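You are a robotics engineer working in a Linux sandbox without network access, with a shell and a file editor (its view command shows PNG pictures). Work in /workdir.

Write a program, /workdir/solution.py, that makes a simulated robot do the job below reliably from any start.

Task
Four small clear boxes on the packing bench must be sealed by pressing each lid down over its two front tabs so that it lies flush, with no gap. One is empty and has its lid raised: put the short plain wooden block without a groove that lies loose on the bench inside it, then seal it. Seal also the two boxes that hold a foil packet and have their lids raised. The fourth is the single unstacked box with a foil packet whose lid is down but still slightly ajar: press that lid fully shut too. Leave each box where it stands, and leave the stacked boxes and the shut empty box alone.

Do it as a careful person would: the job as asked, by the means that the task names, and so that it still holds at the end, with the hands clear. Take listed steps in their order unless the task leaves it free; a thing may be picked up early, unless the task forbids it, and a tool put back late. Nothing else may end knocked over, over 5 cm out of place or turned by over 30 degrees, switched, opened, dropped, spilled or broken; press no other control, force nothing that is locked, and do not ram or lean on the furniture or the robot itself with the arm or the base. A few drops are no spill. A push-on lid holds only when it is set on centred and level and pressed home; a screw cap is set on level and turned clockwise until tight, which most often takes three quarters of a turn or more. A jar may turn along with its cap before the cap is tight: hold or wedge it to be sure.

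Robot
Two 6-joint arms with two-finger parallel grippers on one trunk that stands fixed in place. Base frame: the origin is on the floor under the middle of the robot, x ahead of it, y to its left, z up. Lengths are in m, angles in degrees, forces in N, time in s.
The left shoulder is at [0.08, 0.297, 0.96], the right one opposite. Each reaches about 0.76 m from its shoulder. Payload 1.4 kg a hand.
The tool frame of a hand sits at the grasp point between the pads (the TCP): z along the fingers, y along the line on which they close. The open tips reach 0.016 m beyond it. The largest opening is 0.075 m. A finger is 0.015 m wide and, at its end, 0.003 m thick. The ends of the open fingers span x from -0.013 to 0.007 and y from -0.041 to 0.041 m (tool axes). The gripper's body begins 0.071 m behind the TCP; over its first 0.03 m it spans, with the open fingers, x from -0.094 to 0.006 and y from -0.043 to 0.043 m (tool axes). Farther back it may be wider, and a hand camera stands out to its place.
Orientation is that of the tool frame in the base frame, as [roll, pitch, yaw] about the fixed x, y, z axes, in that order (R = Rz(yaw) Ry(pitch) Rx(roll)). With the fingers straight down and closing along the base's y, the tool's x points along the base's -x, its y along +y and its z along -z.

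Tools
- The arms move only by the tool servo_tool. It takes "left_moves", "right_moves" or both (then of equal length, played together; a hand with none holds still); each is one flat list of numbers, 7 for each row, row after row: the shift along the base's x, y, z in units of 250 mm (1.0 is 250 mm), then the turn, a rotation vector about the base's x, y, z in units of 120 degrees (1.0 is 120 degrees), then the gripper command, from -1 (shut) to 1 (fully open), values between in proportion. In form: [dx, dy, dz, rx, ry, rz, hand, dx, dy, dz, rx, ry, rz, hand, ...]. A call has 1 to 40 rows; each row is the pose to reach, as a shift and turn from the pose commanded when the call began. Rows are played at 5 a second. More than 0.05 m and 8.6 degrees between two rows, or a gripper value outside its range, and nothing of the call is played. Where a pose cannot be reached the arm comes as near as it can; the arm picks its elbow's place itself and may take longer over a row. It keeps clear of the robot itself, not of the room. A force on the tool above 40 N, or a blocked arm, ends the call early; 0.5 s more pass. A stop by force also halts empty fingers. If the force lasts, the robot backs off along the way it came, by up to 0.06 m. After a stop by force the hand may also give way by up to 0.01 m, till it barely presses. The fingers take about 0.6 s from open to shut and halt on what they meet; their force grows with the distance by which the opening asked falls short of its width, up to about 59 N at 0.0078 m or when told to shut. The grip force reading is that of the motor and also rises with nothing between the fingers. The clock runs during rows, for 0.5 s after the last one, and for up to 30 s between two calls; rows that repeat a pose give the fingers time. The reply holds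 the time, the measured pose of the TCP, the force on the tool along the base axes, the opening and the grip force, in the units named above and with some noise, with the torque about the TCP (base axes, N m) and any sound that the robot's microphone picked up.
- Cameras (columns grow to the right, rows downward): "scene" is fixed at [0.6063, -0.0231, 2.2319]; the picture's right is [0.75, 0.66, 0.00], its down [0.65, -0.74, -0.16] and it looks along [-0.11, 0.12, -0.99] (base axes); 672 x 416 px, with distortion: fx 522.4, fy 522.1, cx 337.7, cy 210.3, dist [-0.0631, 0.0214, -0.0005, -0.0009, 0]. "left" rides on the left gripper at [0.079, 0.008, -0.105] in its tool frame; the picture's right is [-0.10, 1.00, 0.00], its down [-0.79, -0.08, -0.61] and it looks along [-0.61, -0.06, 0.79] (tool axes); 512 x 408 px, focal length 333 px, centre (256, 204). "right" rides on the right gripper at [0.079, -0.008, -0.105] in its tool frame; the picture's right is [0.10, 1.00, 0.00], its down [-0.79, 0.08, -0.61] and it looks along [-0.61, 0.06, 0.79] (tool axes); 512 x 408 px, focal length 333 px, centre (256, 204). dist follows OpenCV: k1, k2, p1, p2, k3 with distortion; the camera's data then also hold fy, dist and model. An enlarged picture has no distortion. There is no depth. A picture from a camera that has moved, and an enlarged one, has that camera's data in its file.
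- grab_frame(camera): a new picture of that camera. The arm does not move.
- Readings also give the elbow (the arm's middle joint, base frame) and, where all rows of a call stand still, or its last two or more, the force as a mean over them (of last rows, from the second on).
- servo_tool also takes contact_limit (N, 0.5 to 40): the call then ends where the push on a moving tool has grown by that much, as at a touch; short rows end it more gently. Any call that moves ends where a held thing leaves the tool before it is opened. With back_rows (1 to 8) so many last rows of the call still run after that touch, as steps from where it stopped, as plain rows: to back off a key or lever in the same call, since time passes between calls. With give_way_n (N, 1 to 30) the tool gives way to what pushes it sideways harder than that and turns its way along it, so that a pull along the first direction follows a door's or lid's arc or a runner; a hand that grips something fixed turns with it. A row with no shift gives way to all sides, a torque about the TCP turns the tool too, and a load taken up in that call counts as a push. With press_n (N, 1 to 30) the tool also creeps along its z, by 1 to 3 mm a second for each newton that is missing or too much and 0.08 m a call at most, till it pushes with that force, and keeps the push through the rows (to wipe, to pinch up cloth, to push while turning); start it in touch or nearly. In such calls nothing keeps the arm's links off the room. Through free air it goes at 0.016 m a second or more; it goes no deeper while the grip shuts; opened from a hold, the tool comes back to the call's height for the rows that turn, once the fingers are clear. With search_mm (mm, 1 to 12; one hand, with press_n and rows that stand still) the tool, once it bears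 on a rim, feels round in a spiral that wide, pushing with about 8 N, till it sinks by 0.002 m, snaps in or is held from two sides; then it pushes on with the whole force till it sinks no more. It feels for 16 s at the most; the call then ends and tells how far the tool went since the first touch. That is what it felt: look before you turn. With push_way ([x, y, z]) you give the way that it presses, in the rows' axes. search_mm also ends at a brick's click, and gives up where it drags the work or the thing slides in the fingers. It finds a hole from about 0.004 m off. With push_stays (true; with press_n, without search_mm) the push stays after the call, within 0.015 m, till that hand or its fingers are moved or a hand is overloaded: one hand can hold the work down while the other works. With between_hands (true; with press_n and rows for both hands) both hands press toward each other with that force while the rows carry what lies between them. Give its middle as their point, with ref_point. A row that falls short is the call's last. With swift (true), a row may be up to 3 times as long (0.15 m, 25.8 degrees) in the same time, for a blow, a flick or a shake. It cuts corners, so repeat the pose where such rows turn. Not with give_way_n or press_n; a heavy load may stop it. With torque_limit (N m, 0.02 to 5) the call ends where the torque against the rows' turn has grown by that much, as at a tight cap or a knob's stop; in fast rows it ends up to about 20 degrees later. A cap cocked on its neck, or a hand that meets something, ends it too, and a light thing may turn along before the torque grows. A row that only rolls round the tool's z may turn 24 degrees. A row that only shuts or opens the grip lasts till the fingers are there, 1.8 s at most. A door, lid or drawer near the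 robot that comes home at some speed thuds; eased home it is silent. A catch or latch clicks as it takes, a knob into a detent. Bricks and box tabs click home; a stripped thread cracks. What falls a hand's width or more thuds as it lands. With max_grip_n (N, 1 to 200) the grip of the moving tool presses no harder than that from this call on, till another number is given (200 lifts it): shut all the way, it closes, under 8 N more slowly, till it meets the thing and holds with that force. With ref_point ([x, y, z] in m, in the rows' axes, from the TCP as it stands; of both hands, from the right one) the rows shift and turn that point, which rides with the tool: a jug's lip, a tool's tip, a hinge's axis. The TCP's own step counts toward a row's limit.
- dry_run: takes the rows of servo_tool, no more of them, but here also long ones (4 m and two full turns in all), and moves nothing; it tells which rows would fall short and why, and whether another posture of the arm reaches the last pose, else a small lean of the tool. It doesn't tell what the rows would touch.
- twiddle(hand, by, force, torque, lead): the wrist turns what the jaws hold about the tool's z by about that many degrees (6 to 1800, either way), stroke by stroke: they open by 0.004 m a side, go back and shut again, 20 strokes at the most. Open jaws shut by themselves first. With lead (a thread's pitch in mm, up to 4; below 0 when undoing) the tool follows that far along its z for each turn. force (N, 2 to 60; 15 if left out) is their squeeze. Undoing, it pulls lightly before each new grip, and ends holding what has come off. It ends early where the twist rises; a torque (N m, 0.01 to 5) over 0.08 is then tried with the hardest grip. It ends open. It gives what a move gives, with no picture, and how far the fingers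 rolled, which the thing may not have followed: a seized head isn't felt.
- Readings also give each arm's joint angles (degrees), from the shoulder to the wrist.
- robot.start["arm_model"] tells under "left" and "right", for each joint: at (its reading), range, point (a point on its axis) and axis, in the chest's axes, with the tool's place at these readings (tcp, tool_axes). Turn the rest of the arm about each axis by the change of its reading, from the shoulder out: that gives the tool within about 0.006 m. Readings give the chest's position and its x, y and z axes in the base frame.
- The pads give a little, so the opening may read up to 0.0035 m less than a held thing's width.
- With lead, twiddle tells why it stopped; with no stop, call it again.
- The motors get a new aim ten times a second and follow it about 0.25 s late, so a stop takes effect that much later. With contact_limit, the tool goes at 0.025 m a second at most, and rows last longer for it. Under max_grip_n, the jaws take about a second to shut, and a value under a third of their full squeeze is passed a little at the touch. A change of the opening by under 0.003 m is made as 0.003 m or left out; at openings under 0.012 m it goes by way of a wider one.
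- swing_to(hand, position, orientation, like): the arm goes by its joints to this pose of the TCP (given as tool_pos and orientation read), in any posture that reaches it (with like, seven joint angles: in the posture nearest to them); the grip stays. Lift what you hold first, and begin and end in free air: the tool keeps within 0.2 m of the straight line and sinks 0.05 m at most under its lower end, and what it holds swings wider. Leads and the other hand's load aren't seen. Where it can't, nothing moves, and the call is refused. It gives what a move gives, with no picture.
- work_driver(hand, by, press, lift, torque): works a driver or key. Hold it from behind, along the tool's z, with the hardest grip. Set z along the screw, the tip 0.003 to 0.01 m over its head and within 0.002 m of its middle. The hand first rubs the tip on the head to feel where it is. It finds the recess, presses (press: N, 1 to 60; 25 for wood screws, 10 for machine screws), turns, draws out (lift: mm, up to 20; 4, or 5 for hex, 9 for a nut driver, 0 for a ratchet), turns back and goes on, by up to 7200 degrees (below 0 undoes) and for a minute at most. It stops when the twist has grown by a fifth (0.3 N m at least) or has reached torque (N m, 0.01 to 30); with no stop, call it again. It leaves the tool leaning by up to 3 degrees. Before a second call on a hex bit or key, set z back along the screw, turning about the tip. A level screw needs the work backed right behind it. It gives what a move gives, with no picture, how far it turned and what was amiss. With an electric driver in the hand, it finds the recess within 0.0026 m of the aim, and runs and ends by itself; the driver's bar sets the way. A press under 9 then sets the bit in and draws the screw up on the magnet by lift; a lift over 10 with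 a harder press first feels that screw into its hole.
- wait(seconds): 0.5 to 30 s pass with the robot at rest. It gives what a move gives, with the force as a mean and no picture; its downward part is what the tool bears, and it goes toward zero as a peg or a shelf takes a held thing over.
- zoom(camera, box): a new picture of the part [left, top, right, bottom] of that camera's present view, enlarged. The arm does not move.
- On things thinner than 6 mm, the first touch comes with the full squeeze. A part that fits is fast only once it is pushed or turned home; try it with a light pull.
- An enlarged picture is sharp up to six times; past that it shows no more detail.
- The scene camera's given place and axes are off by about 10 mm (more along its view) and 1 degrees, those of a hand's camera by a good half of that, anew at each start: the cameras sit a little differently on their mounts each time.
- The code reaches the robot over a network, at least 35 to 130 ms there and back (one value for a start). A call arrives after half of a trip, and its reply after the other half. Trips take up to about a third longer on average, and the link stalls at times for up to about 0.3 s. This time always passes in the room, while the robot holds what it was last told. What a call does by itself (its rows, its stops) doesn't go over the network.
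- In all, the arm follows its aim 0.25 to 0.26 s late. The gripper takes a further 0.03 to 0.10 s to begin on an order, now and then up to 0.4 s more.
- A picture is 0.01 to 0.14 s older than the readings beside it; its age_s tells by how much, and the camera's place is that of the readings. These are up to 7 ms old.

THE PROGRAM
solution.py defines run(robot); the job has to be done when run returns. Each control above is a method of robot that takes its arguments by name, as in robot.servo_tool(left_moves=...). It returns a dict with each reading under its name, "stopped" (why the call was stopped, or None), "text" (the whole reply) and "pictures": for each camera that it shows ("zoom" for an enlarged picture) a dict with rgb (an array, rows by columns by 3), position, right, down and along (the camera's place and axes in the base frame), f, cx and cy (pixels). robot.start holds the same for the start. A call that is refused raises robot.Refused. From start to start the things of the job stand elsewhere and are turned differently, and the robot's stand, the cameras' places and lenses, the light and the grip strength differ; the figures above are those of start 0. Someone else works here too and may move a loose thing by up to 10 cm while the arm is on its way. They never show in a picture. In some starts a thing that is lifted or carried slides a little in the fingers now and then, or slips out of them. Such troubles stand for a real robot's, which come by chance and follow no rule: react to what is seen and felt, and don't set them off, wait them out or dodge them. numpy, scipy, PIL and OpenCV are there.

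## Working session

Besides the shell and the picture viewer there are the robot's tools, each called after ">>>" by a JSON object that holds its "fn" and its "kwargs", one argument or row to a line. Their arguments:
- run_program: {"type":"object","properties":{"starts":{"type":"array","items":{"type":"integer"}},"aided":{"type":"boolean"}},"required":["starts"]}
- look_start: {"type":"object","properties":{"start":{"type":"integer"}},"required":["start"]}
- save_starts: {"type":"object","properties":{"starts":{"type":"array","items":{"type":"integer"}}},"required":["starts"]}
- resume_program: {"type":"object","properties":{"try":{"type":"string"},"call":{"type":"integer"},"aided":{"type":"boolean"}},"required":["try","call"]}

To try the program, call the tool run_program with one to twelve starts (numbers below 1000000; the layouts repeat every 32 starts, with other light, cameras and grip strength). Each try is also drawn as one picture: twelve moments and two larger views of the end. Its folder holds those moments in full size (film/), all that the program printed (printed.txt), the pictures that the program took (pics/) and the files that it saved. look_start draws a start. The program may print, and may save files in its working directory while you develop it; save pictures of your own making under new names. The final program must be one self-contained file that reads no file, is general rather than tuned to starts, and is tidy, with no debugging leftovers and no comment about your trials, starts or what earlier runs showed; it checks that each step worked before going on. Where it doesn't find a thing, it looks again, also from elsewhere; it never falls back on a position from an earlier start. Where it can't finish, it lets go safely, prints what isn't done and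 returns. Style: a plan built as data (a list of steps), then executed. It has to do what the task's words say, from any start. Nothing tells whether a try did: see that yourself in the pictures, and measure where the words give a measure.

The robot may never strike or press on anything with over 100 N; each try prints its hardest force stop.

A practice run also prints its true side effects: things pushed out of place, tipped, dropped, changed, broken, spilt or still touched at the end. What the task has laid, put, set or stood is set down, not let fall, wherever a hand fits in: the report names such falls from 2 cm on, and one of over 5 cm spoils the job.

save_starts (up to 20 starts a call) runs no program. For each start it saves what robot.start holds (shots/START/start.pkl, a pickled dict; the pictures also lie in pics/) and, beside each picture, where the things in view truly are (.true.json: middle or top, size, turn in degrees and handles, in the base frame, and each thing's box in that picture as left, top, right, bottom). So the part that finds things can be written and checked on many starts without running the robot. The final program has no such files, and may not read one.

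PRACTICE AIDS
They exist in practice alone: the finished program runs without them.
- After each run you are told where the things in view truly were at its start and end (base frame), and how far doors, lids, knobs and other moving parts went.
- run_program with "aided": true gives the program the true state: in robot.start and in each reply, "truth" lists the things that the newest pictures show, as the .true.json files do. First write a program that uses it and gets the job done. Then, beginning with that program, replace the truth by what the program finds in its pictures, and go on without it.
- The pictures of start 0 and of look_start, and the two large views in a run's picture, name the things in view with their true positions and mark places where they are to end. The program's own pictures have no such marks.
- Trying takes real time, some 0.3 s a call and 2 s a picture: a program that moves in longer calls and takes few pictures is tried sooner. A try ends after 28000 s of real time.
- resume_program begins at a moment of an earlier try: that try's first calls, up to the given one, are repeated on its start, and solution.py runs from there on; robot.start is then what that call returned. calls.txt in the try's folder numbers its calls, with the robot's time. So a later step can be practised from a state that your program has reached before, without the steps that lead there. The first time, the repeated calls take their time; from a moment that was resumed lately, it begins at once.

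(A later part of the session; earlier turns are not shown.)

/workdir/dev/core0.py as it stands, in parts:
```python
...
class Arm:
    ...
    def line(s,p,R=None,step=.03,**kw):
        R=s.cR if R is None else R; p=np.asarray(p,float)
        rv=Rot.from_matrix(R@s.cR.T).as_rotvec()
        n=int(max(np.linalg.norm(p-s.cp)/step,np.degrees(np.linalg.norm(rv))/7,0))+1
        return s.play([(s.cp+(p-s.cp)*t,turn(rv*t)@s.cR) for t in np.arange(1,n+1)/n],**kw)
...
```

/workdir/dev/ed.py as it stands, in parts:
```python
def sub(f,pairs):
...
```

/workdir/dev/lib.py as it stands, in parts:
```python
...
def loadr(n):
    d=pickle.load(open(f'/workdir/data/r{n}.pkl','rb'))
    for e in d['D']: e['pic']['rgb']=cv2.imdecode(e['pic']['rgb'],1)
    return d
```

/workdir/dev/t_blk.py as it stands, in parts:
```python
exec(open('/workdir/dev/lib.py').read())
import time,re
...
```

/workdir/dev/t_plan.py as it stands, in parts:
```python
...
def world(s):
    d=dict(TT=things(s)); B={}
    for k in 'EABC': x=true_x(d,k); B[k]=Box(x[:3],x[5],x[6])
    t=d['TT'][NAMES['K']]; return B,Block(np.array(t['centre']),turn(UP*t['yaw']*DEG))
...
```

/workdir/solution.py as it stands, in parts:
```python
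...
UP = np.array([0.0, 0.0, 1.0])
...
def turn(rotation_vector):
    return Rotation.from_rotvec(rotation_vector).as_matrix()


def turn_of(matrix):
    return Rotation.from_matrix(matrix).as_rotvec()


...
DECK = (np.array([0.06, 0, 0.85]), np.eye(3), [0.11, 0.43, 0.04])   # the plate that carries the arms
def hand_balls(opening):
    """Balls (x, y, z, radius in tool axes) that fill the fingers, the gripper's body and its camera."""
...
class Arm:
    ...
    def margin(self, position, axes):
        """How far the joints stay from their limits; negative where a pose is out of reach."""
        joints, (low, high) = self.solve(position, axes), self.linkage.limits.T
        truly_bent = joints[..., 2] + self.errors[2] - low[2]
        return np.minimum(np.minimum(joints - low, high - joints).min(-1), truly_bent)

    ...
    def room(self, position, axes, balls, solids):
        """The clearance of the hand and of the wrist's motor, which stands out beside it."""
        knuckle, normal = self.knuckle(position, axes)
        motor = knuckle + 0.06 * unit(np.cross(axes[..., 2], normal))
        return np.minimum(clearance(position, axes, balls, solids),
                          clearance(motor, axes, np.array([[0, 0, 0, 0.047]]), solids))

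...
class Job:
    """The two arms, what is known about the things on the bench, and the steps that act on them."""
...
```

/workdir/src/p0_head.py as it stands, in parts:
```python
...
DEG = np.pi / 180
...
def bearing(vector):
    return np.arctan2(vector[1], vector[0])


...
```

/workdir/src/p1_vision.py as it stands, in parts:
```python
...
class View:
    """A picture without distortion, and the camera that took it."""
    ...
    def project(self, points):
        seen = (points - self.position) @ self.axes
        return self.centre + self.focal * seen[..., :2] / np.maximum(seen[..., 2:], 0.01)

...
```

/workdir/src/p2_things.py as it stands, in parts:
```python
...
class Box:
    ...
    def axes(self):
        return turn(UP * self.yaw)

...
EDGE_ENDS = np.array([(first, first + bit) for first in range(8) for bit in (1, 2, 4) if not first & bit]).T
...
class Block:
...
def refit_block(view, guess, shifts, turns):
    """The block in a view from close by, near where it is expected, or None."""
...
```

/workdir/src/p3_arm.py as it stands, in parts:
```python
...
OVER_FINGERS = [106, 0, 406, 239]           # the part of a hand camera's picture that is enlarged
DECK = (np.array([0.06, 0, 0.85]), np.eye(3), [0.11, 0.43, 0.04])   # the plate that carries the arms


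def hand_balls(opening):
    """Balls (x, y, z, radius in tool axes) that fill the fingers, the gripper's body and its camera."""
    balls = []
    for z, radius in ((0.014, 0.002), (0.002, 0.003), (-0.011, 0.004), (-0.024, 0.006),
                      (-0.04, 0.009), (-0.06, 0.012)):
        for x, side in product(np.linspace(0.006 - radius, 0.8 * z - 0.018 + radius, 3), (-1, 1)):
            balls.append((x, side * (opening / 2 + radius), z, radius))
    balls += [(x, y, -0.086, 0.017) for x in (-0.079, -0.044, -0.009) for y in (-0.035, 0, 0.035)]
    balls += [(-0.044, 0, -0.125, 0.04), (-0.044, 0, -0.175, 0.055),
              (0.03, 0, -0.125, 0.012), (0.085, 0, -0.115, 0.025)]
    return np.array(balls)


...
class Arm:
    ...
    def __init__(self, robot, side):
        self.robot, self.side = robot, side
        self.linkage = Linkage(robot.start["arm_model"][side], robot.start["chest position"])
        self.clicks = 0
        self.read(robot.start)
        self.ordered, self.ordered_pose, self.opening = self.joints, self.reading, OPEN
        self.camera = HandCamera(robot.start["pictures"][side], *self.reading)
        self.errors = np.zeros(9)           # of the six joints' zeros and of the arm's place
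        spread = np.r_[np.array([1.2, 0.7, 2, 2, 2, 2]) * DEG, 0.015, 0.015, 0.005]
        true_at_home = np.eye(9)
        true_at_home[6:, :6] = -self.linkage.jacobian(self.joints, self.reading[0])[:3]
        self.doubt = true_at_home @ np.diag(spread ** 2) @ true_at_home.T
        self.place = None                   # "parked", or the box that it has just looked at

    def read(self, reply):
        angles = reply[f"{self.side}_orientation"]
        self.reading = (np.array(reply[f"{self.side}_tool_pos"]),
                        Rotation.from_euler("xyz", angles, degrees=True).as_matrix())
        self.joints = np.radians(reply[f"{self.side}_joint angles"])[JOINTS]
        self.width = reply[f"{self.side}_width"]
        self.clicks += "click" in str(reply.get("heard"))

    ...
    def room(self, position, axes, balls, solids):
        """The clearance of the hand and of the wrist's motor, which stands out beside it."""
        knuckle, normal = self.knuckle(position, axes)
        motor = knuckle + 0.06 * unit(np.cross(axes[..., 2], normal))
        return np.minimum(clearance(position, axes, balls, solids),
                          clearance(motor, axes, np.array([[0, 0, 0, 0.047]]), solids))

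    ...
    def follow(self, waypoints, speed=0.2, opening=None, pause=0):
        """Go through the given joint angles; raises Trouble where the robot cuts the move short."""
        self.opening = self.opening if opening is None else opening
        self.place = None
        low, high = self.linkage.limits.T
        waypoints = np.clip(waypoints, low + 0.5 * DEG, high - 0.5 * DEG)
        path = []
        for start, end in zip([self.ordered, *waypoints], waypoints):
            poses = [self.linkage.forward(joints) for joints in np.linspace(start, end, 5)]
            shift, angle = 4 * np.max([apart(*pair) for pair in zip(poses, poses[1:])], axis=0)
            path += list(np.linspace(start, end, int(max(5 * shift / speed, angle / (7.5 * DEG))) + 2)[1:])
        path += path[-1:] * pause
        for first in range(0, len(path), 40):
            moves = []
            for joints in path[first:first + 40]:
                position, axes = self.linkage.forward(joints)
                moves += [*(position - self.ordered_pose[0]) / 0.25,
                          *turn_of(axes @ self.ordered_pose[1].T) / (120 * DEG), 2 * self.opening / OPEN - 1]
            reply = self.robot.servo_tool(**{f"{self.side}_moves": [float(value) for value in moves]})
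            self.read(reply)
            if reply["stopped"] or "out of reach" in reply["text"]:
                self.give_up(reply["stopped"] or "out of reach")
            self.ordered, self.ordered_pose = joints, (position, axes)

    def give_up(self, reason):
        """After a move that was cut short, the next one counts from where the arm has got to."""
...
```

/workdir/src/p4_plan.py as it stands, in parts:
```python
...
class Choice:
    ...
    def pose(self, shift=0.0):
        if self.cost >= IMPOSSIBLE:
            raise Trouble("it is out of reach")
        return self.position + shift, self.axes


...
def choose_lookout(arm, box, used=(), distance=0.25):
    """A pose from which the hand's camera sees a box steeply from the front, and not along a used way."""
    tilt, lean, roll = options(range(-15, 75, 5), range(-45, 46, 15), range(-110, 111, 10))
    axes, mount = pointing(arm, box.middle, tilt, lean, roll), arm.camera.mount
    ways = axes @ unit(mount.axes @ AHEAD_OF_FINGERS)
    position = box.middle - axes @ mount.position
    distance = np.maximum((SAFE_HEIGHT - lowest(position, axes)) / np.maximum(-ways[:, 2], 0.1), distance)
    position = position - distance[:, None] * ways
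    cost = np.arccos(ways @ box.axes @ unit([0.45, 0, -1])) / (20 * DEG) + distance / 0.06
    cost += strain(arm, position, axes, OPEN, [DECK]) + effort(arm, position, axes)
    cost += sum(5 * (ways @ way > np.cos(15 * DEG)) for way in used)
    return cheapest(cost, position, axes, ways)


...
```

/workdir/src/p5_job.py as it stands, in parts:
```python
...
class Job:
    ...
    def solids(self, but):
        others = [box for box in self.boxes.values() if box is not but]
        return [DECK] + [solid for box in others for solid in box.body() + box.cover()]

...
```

```bash
cd /workdir; time python3 dev/t_plan.py
```

```text
 0 r gr c3.8 t0 g109 rt3 g17 turn179 lay c2.0 t35 g10 Ew Ew Ew
 1 l gr c2.7 t20 g49 rt2 g15 turn55 lay c1.1 t28 g11 Bb El El
 2 r gr c3.6 t15 g60 rt2 g19 turn43 lay c1.1 t25 g10 Ew Ew Ew
 3 r gr c2.2 t10 g22 rt2 g15 turn39 lay c1.3 t18 g9 deck El Ew
 4 r gr c1.7 t0 g51 rt2 g16 turn68 lay c1.0 t20 g11 Ew El El
 5 r gr c3.5 t15 g27 rt2 g16 turn39 lay c0.9 t20 g11 El El El
 6 r gr c3.1 t10 g18 rt2 g15 turn29 lay c1.1 t18 g9 deck El Ew
 7 r gr c3.3 t15 g14 rt2 g16 turn45 lay c1.0 t20 g11 deck El El
 8 r gr c2.1 t0 g59 rt3 g15 turn169 lay c1.5 t25 g13 Ew El El
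 9 r gr c1.6 t0 g27 rt2 g16 turn45 lay c0.9 t20 g11 deck El El
10 r gr c1.8 t0 g62 rt2 g16 turn36 lay c0.9 t20 g11 Ew El El
11 r gr c1.9 t0 g82 rt2 g15 turn26 lay c1.0 t25 g13 Ew El El
12 r gr c3.1 t10 g8 rt2 g15 turn52 lay c1.2 t18 g9 deck El Ew
13 r gr c2.0 t0 g42 rt2 g16 turn53 lay c0.9 t20 g11 Ew El El
14 r gr c3.5 t15 g33 rt2 g16 turn39 lay c0.9 t20 g11 deck El El
15 r gr c2.1 t0 g46 rt2 g18 turn36 lay c1.2 t30 g12 Bb Ew Ew
16 r gr c1.9 t0 g22 rt2 g16 turn21 lay c0.8 t20 g11 Ew El El
17 r gr c4.0 t18 g9 rt2 g12 turn154 lay c1.2 t22 g11 deck El El
18 r gr c2.0 t0 g35 rt2 g16 turn20 lay c0.9 t20 g11 Ew El El
19 r gr c2.0 t0 g10 rt2 g16 turn32 lay c0.9 t20 g11 Ew El El
20 r gr c2.7 t10 g72 rt2 g18 turn94 lay c1.7 t36 g10 Ew Ew Ew
21 r gr c6.5 t10 g2 rt2 g12 turn91 lay c1.3 t18 g9 deck El Ew
22 l gr c10.1 t40 g2 rt2 g12 turn57 lay c2.4 t42 g7 deck El Bb
23 r gr c1.6 t0 g17 rt2 g16 turn86 lay c1.0 t20 g11 deck El El
24 l gr c3.4 t15 g10 rt2 g16 turn43 lay c0.9 t20 g11 Bb El El
25 r gr c12.2 t10 g-3 rt3 g10 turn93 lay c1.2 t22 g11 deck El El
26 r gr c1.8 t0 g97 rt2 g15 turn27 lay c1.1 t25 g13 Ew El El
27 r gr c3.5 t15 g28 rt2 g16 turn36 lay c0.9 t20 g11 Bl El El
28 l gr c6.1 t31 g13 rt2 g18 turn60 lay c1.3 t31 g12 deck Ew Ew
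29 r gr c3.6 t15 g10 rt2 g16 turn35 lay c0.9 t20 g11 Ew El El
30 r gr c2.2 t0 g58 rt3 g18 turn162 lay c1.5 t30 g12 Bb Ew Ew
31 l gr c1.6 t0 g41 rt2 g15 turn63 lay c1.2 t25 g13 Bb El El
real	1m9.004s
user	1m7.253s
sys	0m1.904s
```

View /workdir/start0/pics/000_scene.png

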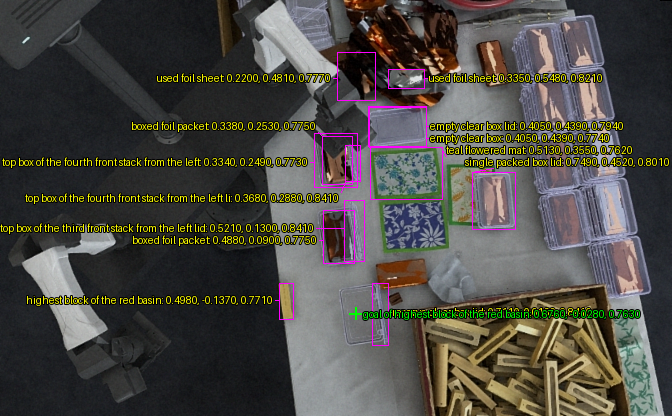

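```bash
cd /workdir && cat > /tmp/lay.py <<'E'
import sys; sys.argv=['x']
exec(open('/workdir/dev/t_plan.py').read().split("if __name__")[0])
for s in range(32):
    B,K=world(s); E=B['E']
    print(s,'K',K.middle[:2],'%4.0f'%(bearing(K.axes[:,0])/DEG),'| E',E.middle[:2],'%4.0f'%(E.yaw/DEG),'K in E',((K.middle-E.middle)@E.axes)[:2],'B in E',((B['B'].middle-E.middle)@E.axes)[:2])
E
python3 /tmp/lay.py; ls shots/22 shots/22/pics; cat dev/mont.py
```

```text
0 K [ 0.498 -0.137]  -40 | E [ 0.676 -0.029]   49 K in E [-0.198  0.065] B in E [-0.03   0.221]
1 K [0.424 0.029]   83 | E [0.605 0.06 ]   44 K in E [-0.151  0.104] B in E [0.008 0.224]
2 K [ 0.569 -0.209]   89 | E [ 0.661 -0.09 ]   41 K in E [-0.147 -0.03 ] B in E [-0.03  0.22]
3 K [ 0.25  -0.011]   52 | E [ 0.408 -0.106]   -2 K in E [-0.161  0.091] B in E [-0.027  0.226]
4 K [ 0.433 -0.137] -166 | E [ 0.596 -0.099]   38 K in E [-0.151  0.072] B in E [-0.029  0.22 ]
5 K [ 0.228 -0.192]   71 | E [ 0.369 -0.18 ]   -1 K in E [-0.141 -0.013] B in E [-0.03  0.22]
6 K [ 0.231 -0.183]  112 | E [ 0.369 -0.195]   -3 K in E [-0.139  0.005] B in E [-0.03  0.22]
7 K [ 0.22  -0.099] -118 | E [ 0.375 -0.25 ]    1 K in E [-0.152  0.154] B in E [-0.03   0.221]
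8 K [ 0.482 -0.131]  -38 | E [ 0.655 -0.102]   41 K in E [-0.151  0.091] B in E [-0.029  0.22 ]
9 K [ 0.247 -0.077]   79 | E [ 0.334 -0.221]  -52 K in E [-0.167  0.021] B in E [-0.031  0.22 ]
10 K [ 0.474 -0.178]  -79 | E [ 0.616 -0.094]   41 K in E [-0.163  0.029] B in E [-0.031  0.22 ]
11 K [ 0.52  -0.271]  -46 | E [ 0.617 -0.118]   39 K in E [-0.171 -0.059] B in E [-0.031  0.22 ]
12 K [ 0.241 -0.189] -137 | E [ 0.406 -0.118]    3 K in E [-0.169 -0.061] B in E [-0.03  0.22]
13 K [ 0.553 -0.282] -100 | E [ 0.613 -0.13 ]   39 K in E [-0.142 -0.081] B in E [-0.03   0.219]
14 K [ 0.229 -0.111]   74 | E [ 0.382 -0.048]    2 K in E [-0.155 -0.059] B in E [-0.029  0.22 ]
15 K [ 0.506 -0.126]  113 | E [ 0.674 -0.084]   43 K in E [-0.152  0.083] B in E [-0.03  0.22]
16 K [ 0.291 -0.182]  -92 | E [ 0.395 -0.136]    6 K in E [-0.108 -0.035] B in E [-0.03  0.22]
17 K [ 0.22  -0.217]  -67 | E [ 0.342 -0.176]   -3 K in E [-0.12  -0.047] B in E [-0.03   0.221]
18 K [ 0.53 -0.17]  130 | E [ 0.659 -0.141]   38 K in E [-0.119  0.058] B in E [-0.029  0.22 ]
19 K [ 0.491 -0.166]  154 | E [ 0.594 -0.135]   38 K in E [-0.1   0.04] B in E [-0.029  0.22 ]
20 K [ 0.544 -0.103]   39 | E [0.612 0.056]   38 K in E [-0.152 -0.083] B in E [-0.029  0.22 ]
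21 K [ 0.249 -0.275]   -1 | E [ 0.407 -0.395]   -1 K in E [-0.159  0.119] B in E [-0.031  0.22 ]
22 K [ 0.209 -0.25 ]   43 | E [ 0.352 -0.156]   -2 K in E [-0.14  -0.098] B in E [-0.03  0.22]
23 K [ 0.296 -0.11 ] -172 | E [ 0.412 -0.063]    2 K in E [-0.117 -0.044] B in E [-0.03  0.22]
24 K [0.225 0.009]  -80 | E [ 0.324 -0.109]  -15 K in E [-0.126  0.088] B in E [-0.041  0.187]
25 K [ 0.223 -0.079]   -2 | E [ 0.337 -0.152]   -3 K in E [-0.118  0.066] B in E [-0.029  0.221]
26 K [ 0.485 -0.231]  -39 | E [ 0.615 -0.09 ]   42 K in E [-0.191 -0.019] B in E [-0.03  0.22]
27 K [ 0.235 -0.105]   95 | E [ 0.379 -0.165]   -2 K in E [-0.146  0.054] B in E [-0.03  0.22]
28 K [ 0.201 -0.072]  -83 | E [ 0.359 -0.197]    1 K in E [-0.157  0.126] B in E [-0.031  0.219]
29 K [ 0.219 -0.148]  -95 | E [ 0.316 -0.176]   -7 K in E [-0.1    0.016] B in E [-0.031  0.22 ]
30 K [ 0.458 -0.065]  -34 | E [ 0.654 -0.044]   38 K in E [-0.168  0.103] B in E [-0.035  0.203]
31 K [ 0.279 -0.013]  109 | E [ 0.326 -0.227]  -39 K in E [-0.171  0.137] B in E [-0.03  0.22]
shots/22:
pics
start.pkl

shots/22/pics:
000_left.json
000_left.png
000_left.true.json
000_right.json
000_right.png
000_right.true.json
000_scene.json
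000_scene.png
000_scene.true.json
import sys,glob
from PIL import Image
out=sys.argv[1]; cols=int(sys.argv[2]); w=int(sys.argv[3]); fs=sys.argv[4:]
ims=[Image.open(f).convert('RGB') for f in fs]
ims=[i.resize((w,int(i.height*w/i.width)),Image.LANCZOS) if i.width!=w else i for i in ims]
h=max(i.height for i in ims)
W=Image.new('RGB',(w*cols,h*((len(ims)+cols-1)//cols)))
for k,i in enumerate(ims): W.paste(i,((k%cols)*w,(k//cols)*h))
W.save(out)
```

```bash
cd /workdir && ls runs/ | tr '\n' ' '; ls runs/017_start118 runs/017_start118/film; cat runs/017_start118/log.txt | head -60 | cut -c1-200
```

```text
003_start6 004_start6 005_start6 006_start3 007_start3 008_start0 008_start15 008_start21 008_start22 008_start3 008_start9 009_start3 010_start35 010_start46 010_start54 011_start22 011_start4 012_start22 012_start4 013_start4 014_start22 014_start25 014_start3 014_start9 015_start3 015_start9 016_start12 016_start31 016_start67 016_start86 017_start118 017_start32 017_start53 017_start57 017_start62 017_start63 runs/017_start118:
calls.txt
data.pkl
film
film.png
log.txt
pics
printed.txt
solution.py

runs/017_start118/film:
00_0s.png
01_21s.png
02_36s.png
03_48s.png
04_66s.png
05_80s.png
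06_99s.png
07_113s.png
08_141s.png
09_161s.png
10_190s.png
11_206s.png
 10.4 box E [ 0.359 -0.17   0.798] -1.3 84.7 0.93 False 0.01
 10.4 box ? [0.546 0.334 0.787] 87.0 3.8 0.91 False 0.00
 10.4 box B [0.331 0.05  0.787] -0.8 80.3 0.89 True 0.00
 10.4 box C [0.776 0.076 0.787] -6.0 3.8 0.86 True 0.00
 10.4 box A [0.358 0.269 0.787] -1.6 80.3 0.83 True 0.03
 10.4 box ? [0.302 0.591 0.787] 87.0 3.8 0.38 False 0.23
 10.4 box ? [0.946 0.523 0.787] -12.0 3.8 0.38 False 0.43
 10.4 blocks [([1, -18, -2], 0.6, 0.8)]
 10.4 >> done: look over the bench
 20.8 fit E tint -0.005 0.45 d [ 2 26  2] [ 1.2 -1.2  1.7] lid 84.2 dist 0.28 dep 68
 20.8   insp right err (array([  3, -10,   0]), 0.6, 85.0) dq [-0.5  0.1  0.7  0.6  0.7  1. ] [  3 -12   3] mount [-10   4   8]
 20.8 blocks []
 26.0 blocks [([-3, -14, -6], 0.2, 0.4)]
 31.1 blocks [([-7, -11, -4], 0.5, 0.2)]
 33.8   edge right [ 0.222 -0.266  0.802] off [ 1 -1  0] [ 0.1 -0.6 -0.1] tilt 30 lag [ 0.9  0.7  0.3 -0.5 -0.5  1. ] F [-0.3, -0.3, 1.5]
 35.0   edge right [ 0.22  -0.258  0.79 ] off [0 2 1] [-0.1 -0.  -0. ] tilt 30 lag [ 0.3  0.9  0.3 -0.5 -0.4  0.3] F [0.1, -0.9, 1.5]
 36.1   edge right [ 0.219 -0.253  0.782] off [ 0 -2  5] [-0.3  0.3 -0.5] tilt 30 lag [ 0.7  1.9  0.5 -1.9 -0.6  0.1] F [0.8, -3.0, 8.8]
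 36.1 refit (array([-4, -1, -1]), np.float64(0.04))
 37.9    MOVED K [-6  4  3] z 0.774
 37.9 refit (array([-2, -3, -1]), np.float64(0.78))
 37.9 held [22 -1 11] change [ 4 -1  1] [-0.   3.7 -0. ] misfit 0.8 w 0.0259
 39.2    MOVED K [ 2  2 25] z 0.799
 39.2 refit (array([ 7,  9, -4]), np.float64(0.62))
 39.2 held [11 -1 16] change [-11   0   4] [-0.   3.2 -0. ] misfit 0.6 w 0.0239
 42.2    MOVED K [143  80   4] z 0.803
 42.2    MOVED E [22 57  0] z 0.787
 42.2 refit (array([ 1,  1, -3]), np.float64(0.57))
 42.2 held [10 -1 19] change [0 0 3] [ 0.   1.3 -0. ] misfit 0.6 w 0.0239
 43.4    MOVED K [ 0  1 -3] z 0.8
 43.4   edge right [ 0.342 -0.159  0.825] off [-1  0  2] [-0.6 -0.2  0.2] tilt 17 lag [-0.4  0.1  0.3 -1.5 -0.8 -0.7] F [0.3, 1.8, 3.3]
 44.7   edge right [ 0.342 -0.159  0.809] off [ 2  3 15] [ 0.5 -0.8  0.5] tilt 17 lag [-0.6  2.5  1.2 -3.9 -0.8 -0.5] F [-5.4, -0.4, 13.0]
 46.1    MOVED K [23  9 -7] z 0.793
 46.1    LID E 84.9 -> 84.1
 46.1   edge right [ 0.342 -0.159  0.797] off [22 11 10] [ 2.5 -5.4  0.8] tilt 17 lag [-0.4  3.1  1.5  2.5 -1.6  0.9] F [-2.6, 1.1, 14.6]
 47.7    MOVED K [-19  -5  -6] z 0.787
 47.7    MOVED E [-13 -12   0] z 0.787
 47.7    LID E 84.1 -> 84.8
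 49.3    MOVED K [ 10  -2 -11] z 0.776
 49.3    MOVED E [-9 -6  0] z 0.787
 55.7 fit E tint -0.013 0.15 d [ 4 25 -6] [-0.2 -0.3 23.1] lid 86.9 dist 0.28 dep 69
 55.7 fit E tint -0.013 0.32 d [ 6 15 -2] [-0.7 -0.9 25.7] lid 3.8 dist 0.28 dep 69
 61.2 fit E tint -0.007 0.45 d [ 7 16  1] [-0.2 -0.1 25.8] lid 84.0 dist 0.28 dep 69
 61.2   insp right err (array([  3, -17,   1]), 0.2, 85.1) dq [-0.6  0.2  0.8  0.5  0.6  1.2] [  0 -19   3] mount [-10   4   8]
 61.2 blocks [([146, 116, -18], 70.5, 6.6), ([9, -13, -8], 0.5, 1.0)]
 61.2 >> done: put the block into the empty box
 68.6   edge right [ 0.422 -0.129  0.92 ] off [-3  0 -4] [-0.2  0.4 -0.2] tilt 0 lag [-0.2  0.2  0.4 -0.2  0.   0.2] F [1.2, 0.9, 1.6]
 70.0   edge right [ 0.422 -0.129  0.89 ] off [-1  0  0] [-0.1 -0.2 -0.2] tilt 0 lag [-0.3  0.6 -0.2  0.1 -0.2 -0.1] F [-0.5, -0.5, 1.5]
 73.8    LID E 85.1 -> 3.8
 80.0 fit E tint 0.047 0.38 d [-2  1 -2] [ 0.  -0.8  0.4] lid 3.8 dist 0.28 dep 68
 80.0   insp right err (array([  1, -17,  -1]), 0.4, 3.8) dq [-0.6  0.2  0.9  0.7  0.5  1.3] [  3 -19   3] mount [-10   4   8]
 80.0 >> done: lower the lid of the empty box
 88.3   edge right [ 0.338 -0.166  0.835] off [-2 -1  0] [-0.   0.2 -0.1] tilt 0 lag [ 0.1  0.8 -0.2  0.1  0.1  0.2] F [0.2, 0.1, 0.8]
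 89.5   edge right [ 0.338 -0.166  0.822] off [0 1 0] [-0.1  0.3  0. ] tilt 0 lag [ 0.   0.5  0.3 -0.4  0.1  0.1] F [-0.2, 0.0, 2.3]
 90.7   edge right [ 0.338 -0.166  0.812] off [1 0 3] [ 0.1 -0.3  0. ] tilt 0 lag [ 0.1  1.   0.4 -0.8  0.1  0.2] F [1.3, 0.6, 4.0]
 92.4   push tip [ 338 -166  799] q [ 21.8  22.9 116.6  38.4  89.1  69.3] lag [0.2 0.8 0.2 0.3 0.4 0.1] F [1.3, -0.2, 4.2] [2.9, 80.0, 80.0, 3.8]
 94.2    LID E 2.9 -> 0.0
 94.2    HEARD click STOP None
 94.2   push tip [ 337 -166  796] q [ 21.9  23.5 116.7  38.1  89.2  69.2] lag [0.1 0.2 0.1 0.6 0.3 0.2] F [-2.6, -1.9, 3.1] [0.0, 80.0, 80.0, 3.8]
 95.4 >> done: press home the lid of the empty box
101.3 fit B tint -0.002 0.38 d [1 6 2] [ 0.8 -0.2 -0.9] lid 79.3 dist 0.29 dep 67
```

```bash
cd /workdir && cat > dev/e6.py <<'E'

def run(robot):
    job=Job(robot); arm=job.arms[1]
    def dry(p,R):
        p0,R0=arm.reading
        rows=[]
        for q in (p+UP*.2,p):
            rows+=[*(q-p0)/.25,*turn_of(R@R0.T)/(120*DEG),0.3]
        return robot.dry_run(right_moves=[float(v) for v in rows])['text']
    seen=set()
    for y in (-0.08,-0.2):
      for yaw in (0,90,150):
        o=[]
        for x in (.26,.23,.21,.19,.17,.15,.13):
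            R=turn(UP*yaw*DEG)@turn([0,np.pi,0]); p=np.array([x,y,.78])
            t=dry(p,R); key=''.join(c for c in t if not c.isdigit())
            if key not in seen: seen.add(key); print('  ',y,yaw,x,t[:330].replace('\n',' | '))
            o.append('%.2f:m%.0f g%.0f %d'%(x,arm.margin(p,R)/DEG,1000*min(1,arm.room(p,R,hand_balls(.048),[DECK])),len(t)))
        print(y,yaw,' '.join(o))
E
cat src/p*.py dev/e6.py > solution.py
```

```text
(no output)
```

>>> {"fn": "run_program", "kwargs": {
  "starts": [25],
  "aided": true
}}

```text
start 25: the program ran to its end; ended at 3 s after 42 calls; force stops 0; side effects: none; picture: runs/018_start25/film.png
truly, at the start (base frame, m): highest block of the red basin middle [0.223, -0.079, 0.771], turned -2.0 degrees; reserve clear box top [0.337, -0.151, 0.763], turned -94.0 degrees; reserve clear box lid middle [0.391, -0.155, 0.841], turned to 85.0 degrees (shut 0.0, open 175.0); top box of the fourth front stack from the left li middle [0.404, 0.285, 0.841], turned to 80.0 degrees (shut 0.0, open 175.0); top box of the third front stack from the left lid middle [0.37, 0.067, 0.841], turned to 80.0 degrees (shut 0.0, open 175.0); single packed box lid middle [0.764, 0.079, 0.801], turned to 3.8 degrees (shut 0.0, open 175.0); boxed foil packet middle [0.319, 0.07, 0.775], turned -94.0 degrees; reserve clear box middle [0.335, -0.151, 0.773], turned -94.0 degrees; top box of the third front stack from the left middle [0.319, 0.07, 0.773], turned -94.0 degrees; boxed foil packet middle [0.358, 0.288, 0.775], turned -94.0 degrees; top box of the fourth front stack from the left middle [0.353, 0.289, 0.773], turned -94.0 degrees; square foil scrap middle [0.437, -0.13, 0.763], its own corners [[0.451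, -0.113, 0.76], [0.418, -0.12, 0.76], [0.424, -0.147, 0.764], [0.457, -0.14, 0.765]], 100% lying open; loose foil packet middle [0.469, -0.067, 0.771], turned -5.0 degrees; half-round grooved block middle [0.544, -0.235, 0.9], turned 153.0 degrees; grooved block middle [0.559, -0.207, 0.869], turned -6.0 degrees; grooved block middle [0.493, -0.322, 0.883], turned -99.0 degrees
truly, at the end (base frame, m): highest block of the red basin middle [0.223, -0.079, 0.771], turned -2.0 degrees; reserve clear box top [0.337, -0.151, 0.763], turned -94.0 degrees; reserve clear box lid middle [0.391, -0.155, 0.841], turned to 85.0 degrees (shut 0.0, open 175.0); top box of the fourth front stack from the left li middle [0.404, 0.285, 0.841], turned to 80.0 degrees (shut 0.0, open 175.0); top box of the third front stack from the left lid middle [0.37, 0.067, 0.841], turned to 80.0 degrees (shut 0.0, open 175.0); single packed box lid middle [0.764, 0.079, 0.801], turned to 3.8 degrees (shut 0.0, open 175.0); boxed foil packet middle [0.319, 0.07, 0.775], turned -94.0 degrees; reserve clear box middle [0.335, -0.151, 0.773], turned -94.0 degrees; top box of the third front stack from the left middle [0.319, 0.07, 0.773], turned -94.0 degrees; boxed foil packet middle [0.358, 0.288, 0.775], turned -94.0 degrees; top box of the fourth front stack from the left middle [0.353, 0.289, 0.773], turned -94.0 degrees; square foil scrap middle [0.437, -0.13, 0.763], its own corners [[0.451, -0.113, 0.76], [0.418, -0.12, 0.76], [0.424, -0.147, 0.764], [0.457, -0.14, 0.765]], 100% lying open; loose foil packet middle [0.469, -0.067, 0.771], turned -5.0 degrees; half-round grooved block middle [0.544, -0.235, 0.9], turned 153.0 degrees; grooved block middle [0.559, -0.207, 0.869], turned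 -6.0 degrees; grooved block middle [0.493, -0.322, 0.883], turned -99.0 degrees
truly, parts that move: reserve clear box lid turns from 0 (shut) to 175 (open) degrees: 85 at the start, 85 to 85 on the way, 85 at the end; top box of the fourth front stack from the left li turns from 0 (shut) to 175 (open) degrees: 80 at the start, 80 to 80 on the way, 80 at the end; top box of the third front stack from the left lid turns from 0 (shut) to 175 (open) degrees: 80 at the start, 80 to 80 on the way, 80 at the end; single packed box lid turns from 0 (shut) to 175 (open) degrees: 3.8 at the start, 3.8 to 3.8 on the way, 3.8 at the end
   -0.08 0 0.26 every row is in reach
   -0.08 0 0.17 right hand would fall short: row 2 (row 2: the arm would meet the robot's body; short by 0.097 m and 0.0 degrees; no clear posture reaches the last pose from here; it does with the tool turned by [-11.0, 11.0, 0.0] degrees about the base axes)
   -0.08 0 0.15 right hand would fall short: row 2 (row 2: the arm would meet the robot's body; short by 0.098 m and 0.0 degrees; no clear posture reaches the last pose from here)
-0.08 0 0.26:m55 g-18 21 0.23:m50 g-20 21 0.21:m47 g-20 21 0.19:m44 g-20 21 0.17:m41 g-20 243 0.15:m38 g-28 163 0.13:m36 g-42 163
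-0.08 90 0.26:m55 g38 21 0.23:m52 g8 21 0.21:m50 g-12 243 0.19:m47 g-32 163 0.17:m45 g-42 163 0.15:m43 g-42 163 0.13:m42 g-42 163
-0.08 150 0.26:m24 g-13 242 0.23:m29 g-41 241 0.21:m33 g-41 163 0.19:m37 g-42 163 0.17:m37 g-42 163 0.15:m35 g-42 163 0.13:m35 g-42 163
-0.2 0 0.26:m39 g-18 21 0.23:m33 g-20 21 0.21:m29 g-20 21 0.19:m24 g-20 21 0.17:m21 g-20 243 0.15:m17 g-28 163 0.13:m14 g-42 163
-0.2 90 0.26:m35 g38 21 0.23:m30 g8 21 0.21:m26 g-12 243 0.19:m23 g-32 163 0.17:m20 g-42 163 0.15:m18 g-42 163 0.13:m16 g-42 163
-0.2 150 0.26:m5 g-13 242 0.23:m11 g-41 162 0.21:m16 g-41 163 0.19:m14 g-42 163 0.17:m12 g-42 163 0.15:m10 g-42 163 0.13:m9 g-42 163
```

```bash
cd /workdir && cat > dev/e6.py <<'E'

def run(robot):
    job=Job(robot); arm=job.arms[1]
    def ok(p,R):
        p0,R0=arm.reading
        rows=[]
        for q in (np.r_[p[:2],1.0],p):
            rows+=[*(q-p0)/.25,*turn_of(R@R0.T)/(120*DEG),0.3]
        return 'every row' in robot.dry_run(right_moves=[float(v) for v in rows])['text']
    def bis(a,b,yaw,pitch=0):
        R=turn(UP*yaw*DEG)@turn([0,np.pi+pitch*DEG,0]); a,b=np.array(a),np.array(b)
        if ok(b,R): print(yaw,pitch,b,'free'); return
        for _ in range(7):
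            m=(a+b)/2
            if ok(m,R): a=m
            else: b=m
        print(yaw,pitch,np.round(a,3),'m%.0f g%.0f'%(arm.margin(a,R)/DEG,1000*min(1,arm.room(a,R,hand_balls(.048),[DECK]))))
    y=-.1
    bis([.13,y,.98],[.13,y,.78],0)
    bis([.19,y,.98],[.19,y,.68],0)
    bis([.22,y,.98],[.22,y,.68],0)
    bis([.25,y,.98],[.25,y,.68],0)
    bis([.21,y,.98],[.21,y,.68],150)
    bis([.3,y,.78],[.1,y,.78],0)
    bis([.3,y,.78],[.1,y,.78],45)
    bis([.3,y,.78],[.1,y,.78],90)
    bis([.3,y,.78],[.1,y,.78],0,-20)
    bis([.3,y,.78],[.1,y,.78],0,20)
    bis([.3,-.25,.78],[.1,-.25,.78],43)
    bis([.3,-.25,.78],[.1,-.25,.78],0)
    bis([.3,-.3,.78],[.1,-.3,.78],0)
    bis([.3,-.3,.78],[.1,-.3,.78],90)
    bis([.3,0.,.78],[.1,0.,.78],0)
    bis([.3,0.,.86],[.1,0.,.86],0)
    bis([.3,-.3,.86],[.1,-.3,.86],0)
    print(np.round(arm.linkage.points,3))
E
cat src/p*.py dev/e6.py > solution.py
```

```text
(no output)
```

>>> {"fn": "run_program", "kwargs": {
  "starts": [25],
  "aided": true
}}

```text
start 25: the program ran to its end; ended at 8 s after 136 calls; force stops 0; side effects: none; picture: runs/019_start25/film.png
truly, at the start (base frame, m): highest block of the red basin middle [0.223, -0.079, 0.771], turned -2.0 degrees; reserve clear box top [0.337, -0.151, 0.763], turned -94.0 degrees; reserve clear box lid middle [0.391, -0.155, 0.841], turned to 85.0 degrees (shut 0.0, open 175.0); top box of the fourth front stack from the left li middle [0.404, 0.285, 0.841], turned to 80.0 degrees (shut 0.0, open 175.0); top box of the third front stack from the left lid middle [0.37, 0.067, 0.841], turned to 80.0 degrees (shut 0.0, open 175.0); single packed box lid middle [0.764, 0.079, 0.801], turned to 3.8 degrees (shut 0.0, open 175.0); boxed foil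 packet middle [0.319, 0.07, 0.775], turned -94.0 degrees; reserve clear box middle [0.335, -0.151, 0.773], turned -94.0 degrees; top box of the third front stack from the left middle [0.319, 0.07, 0.773], turned -94.0 degrees; boxed foil packet middle [0.358, 0.288, 0.775], turned -94.0 degrees; top box of the fourth front stack from the left middle [0.353, 0.289, 0.773], turned -94.0 degrees; square foil scrap middle [0.437, -0.13, 0.763], its own corners [[0.451, -0.113, 0.76], [0.418, -0.12, 0.76], [0.424, -0.147, 0.764], [0.457, -0.14, 0.765]], 100% lying open; loose foil packet middle [0.469, -0.067, 0.771], turned -5.0 degrees; half-round grooved block middle [0.544, -0.235, 0.9], turned 153.0 degrees; grooved block middle [0.559, -0.207, 0.869], turned -6.0 degrees; grooved block middle [0.493, -0.322, 0.883], turned -99.0 degrees
truly, at the end (base frame, m): highest block of the red basin middle [0.223, -0.079, 0.771], turned -2.0 degrees; reserve clear box top [0.337, -0.151, 0.763], turned -94.0 degrees; reserve clear box lid middle [0.391, -0.155, 0.841], turned to 85.0 degrees (shut 0.0, open 175.0); top box of the fourth front stack from the left li middle [0.404, 0.285, 0.841], turned to 80.0 degrees (shut 0.0, open 175.0); top box of the third front stack from the left lid middle [0.37, 0.067, 0.841], turned to 80.0 degrees (shut 0.0, open 175.0); single packed box lid middle [0.764, 0.079, 0.801], turned to 3.8 degrees (shut 0.0, open 175.0); boxed foil packet middle [0.319, 0.07, 0.775], turned -94.0 degrees; reserve clear box middle [0.335, -0.151, 0.773], turned -94.0 degrees; top box of the third front stack from the left middle [0.319, 0.07, 0.773], turned -94.0 degrees; boxed foil packet middle [0.358, 0.288, 0.775], turned -94.0 degrees; top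 box of the fourth front stack from the left middle [0.353, 0.289, 0.773], turned -94.0 degrees; square foil scrap middle [0.437, -0.13, 0.763], its own corners [[0.451, -0.113, 0.76], [0.418, -0.12, 0.76], [0.424, -0.147, 0.764], [0.457, -0.14, 0.765]], 100% lying open; loose foil packet middle [0.469, -0.067, 0.771], turned -5.0 degrees; half-round grooved block middle [0.544, -0.235, 0.9], turned 153.0 degrees; grooved block middle [0.559, -0.207, 0.869], turned -6.0 degrees; grooved block middle [0.493, -0.322, 0.883], turned -99.0 degrees
truly, parts that move: reserve clear box lid turns from 0 (shut) to 175 (open) degrees: 85 at the start, 85 to 85 on the way, 85 at the end; top box of the fourth front stack from the left li turns from 0 (shut) to 175 (open) degrees: 80 at the start, 80 to 80 on the way, 80 at the end; top box of the third front stack from the left lid turns from 0 (shut) to 175 (open) degrees: 80 at the start, 80 to 80 on the way, 80 at the end; single packed box lid turns from 0 (shut) to 175 (open) degrees: 3.8 at the start, 3.8 to 3.8 on the way, 3.8 at the end
0 0 [ 0.13  -0.1    0.875] m37 g-31
0 0 [ 0.19  -0.1    0.755] m39 g-45
0 0 [ 0.22  -0.1    0.755] m44 g-45
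0 0 [ 0.25  -0.1    0.755] m50 g-30
150 0 [ 0.21  -0.1    0.846] m31 g-13
0 0 [ 0.172 -0.1    0.78 ] m37 g-20
45 0 [ 0.214 -0.1    0.78 ] m48 g-20
90 0 [ 0.227 -0.1    0.78 ] m47 g5
0 -20 [ 0.297 -0.1    0.78 ] m43 g-17
0 20 [ 0.3  -0.1   0.78] m31 g68
43 0 [ 0.213 -0.25   0.78 ] m25 g-20
0 0 [ 0.22 -0.25  0.78] m27 g-20
0 0 [ 0.23 -0.3   0.78] m27 g-20
90 0 [ 0.227 -0.3    0.78 ] m18 g5
0 0 [0.172 0.    0.78 ] m54 g-20
0 0 [0.172 0.    0.86 ] m37 g-4
0 0 [ 0.227 -0.3    0.86 ] m36 g51
[[ 0.06  -0.3    0.919]
 [ 0.075 -0.287  0.96 ]
 [ 0.116 -0.25   1.218]
 [ 0.303 -0.084  1.243]
 [ 0.333 -0.057  1.17 ]
 [ 0.304 -0.083  1.134]]
```

View /workdir/runs/017_start118/film/02_36s.png

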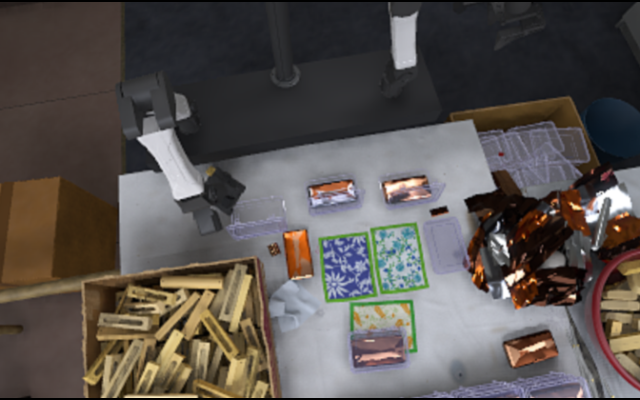

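```bash
cd /workdir
cat > /tmp/e.py <<'E'
exec(open('dev/ed.py').read())
sub('src/p3_arm.py',[
(("DECK = (","\n\n\ndef hand_balls"),'''ROBOT_BODY = [([0.06, 0, 0.83], [0.105, 0.43, 0.029]),              # middle and half sizes of the deck
              ([0.06, 0.3, 0.93], [0.055, 0.055, 0.07]),            # and of the arms' feet on it
              ([0.06, -0.3, 0.93], [0.055, 0.055, 0.07])]'''),
("(0.085, 0, -0.115, 0.025)","(0.085, 0, -0.12, 0.025)"),
("for y in (-0.035, 0, 0.035)]","for y in (-0.038, 0, 0.038)]"),
('''        """The clearance of the hand and of the wrist's motor, which stands out beside it."""
''','''        """The clearance from the solids and the robot of the hand and of the wrist's motor beside it."""
        shift = self.pose()[0] - self.reading[0]
        solids = solids + [(middle + shift, np.eye(3), half) for middle, half in ROBOT_BODY]
'''),
('''        self.place = None                   # "parked", or the box that it has just looked at
''','''        self.place = None                   # "parked", or the box that it has just looked at
        self.trail = []                     # the joint angles that it has gone through
'''),
('''            self.ordered, self.ordered_pose = joints, (position, axes)
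''','''            self.ordered, self.ordered_pose = joints, (position, axes)
            self.trail += path[first:first + 40]
'''),
])
sub('src/p4_plan.py',[("OPEN, [DECK])","OPEN, [])")])
sub('src/p5_job.py',[("return [DECK] + [solid","return [solid")])
E
python3 /tmp/e.py
cat > dev/t_held.py <<'E'
exec(open('/workdir/dev/lib.py').read())
ims=[]
for n in sys.argv[1:]:
    d=loadr(n); row=[]
    for e in d['D']:
        if e['tag']=='refit':
            v=View(e['pic']); b0=Block(**e['block']); a=e['args'] if e['args'][0][1]>.01 else ([0.02, 0.002, 0.01], [1e-6, 20 * DEG, 1e-6]); b=refit_block(v,b0,*a)
            im=v.rgb.copy()
            for bb,c in ((b0,(0,0,255)),(b,(255,0,0))):
                if bb:
                    P=np.int32(v.project(bb.corners))
                    for i,j in EDGE_ENDS.T: cv2.line(im,tuple(P[i].tolist()),tuple(P[j].tolist()),c,1)
            if b: cv2.putText(im,'%s p%.0f a%.0f m%.1f'%(n,np.arcsin(b.axes[2,0])/DEG,1000*(b.middle-b0.middle)@b0.axes[:,0],b.misfit*1000),(110,400),0,.6,(0,255,0),2)
            row.append(im[:,96:416])
    row=(row+[0*row[0]]*5)[:5]; ims.append(np.hstack(row))
cv2.imwrite('/tmp/held.png',np.vstack(ims)[...,::-1])
E
python3 dev/t_held.py 017_118 017_57 017_32
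```

```text
(no output)
```

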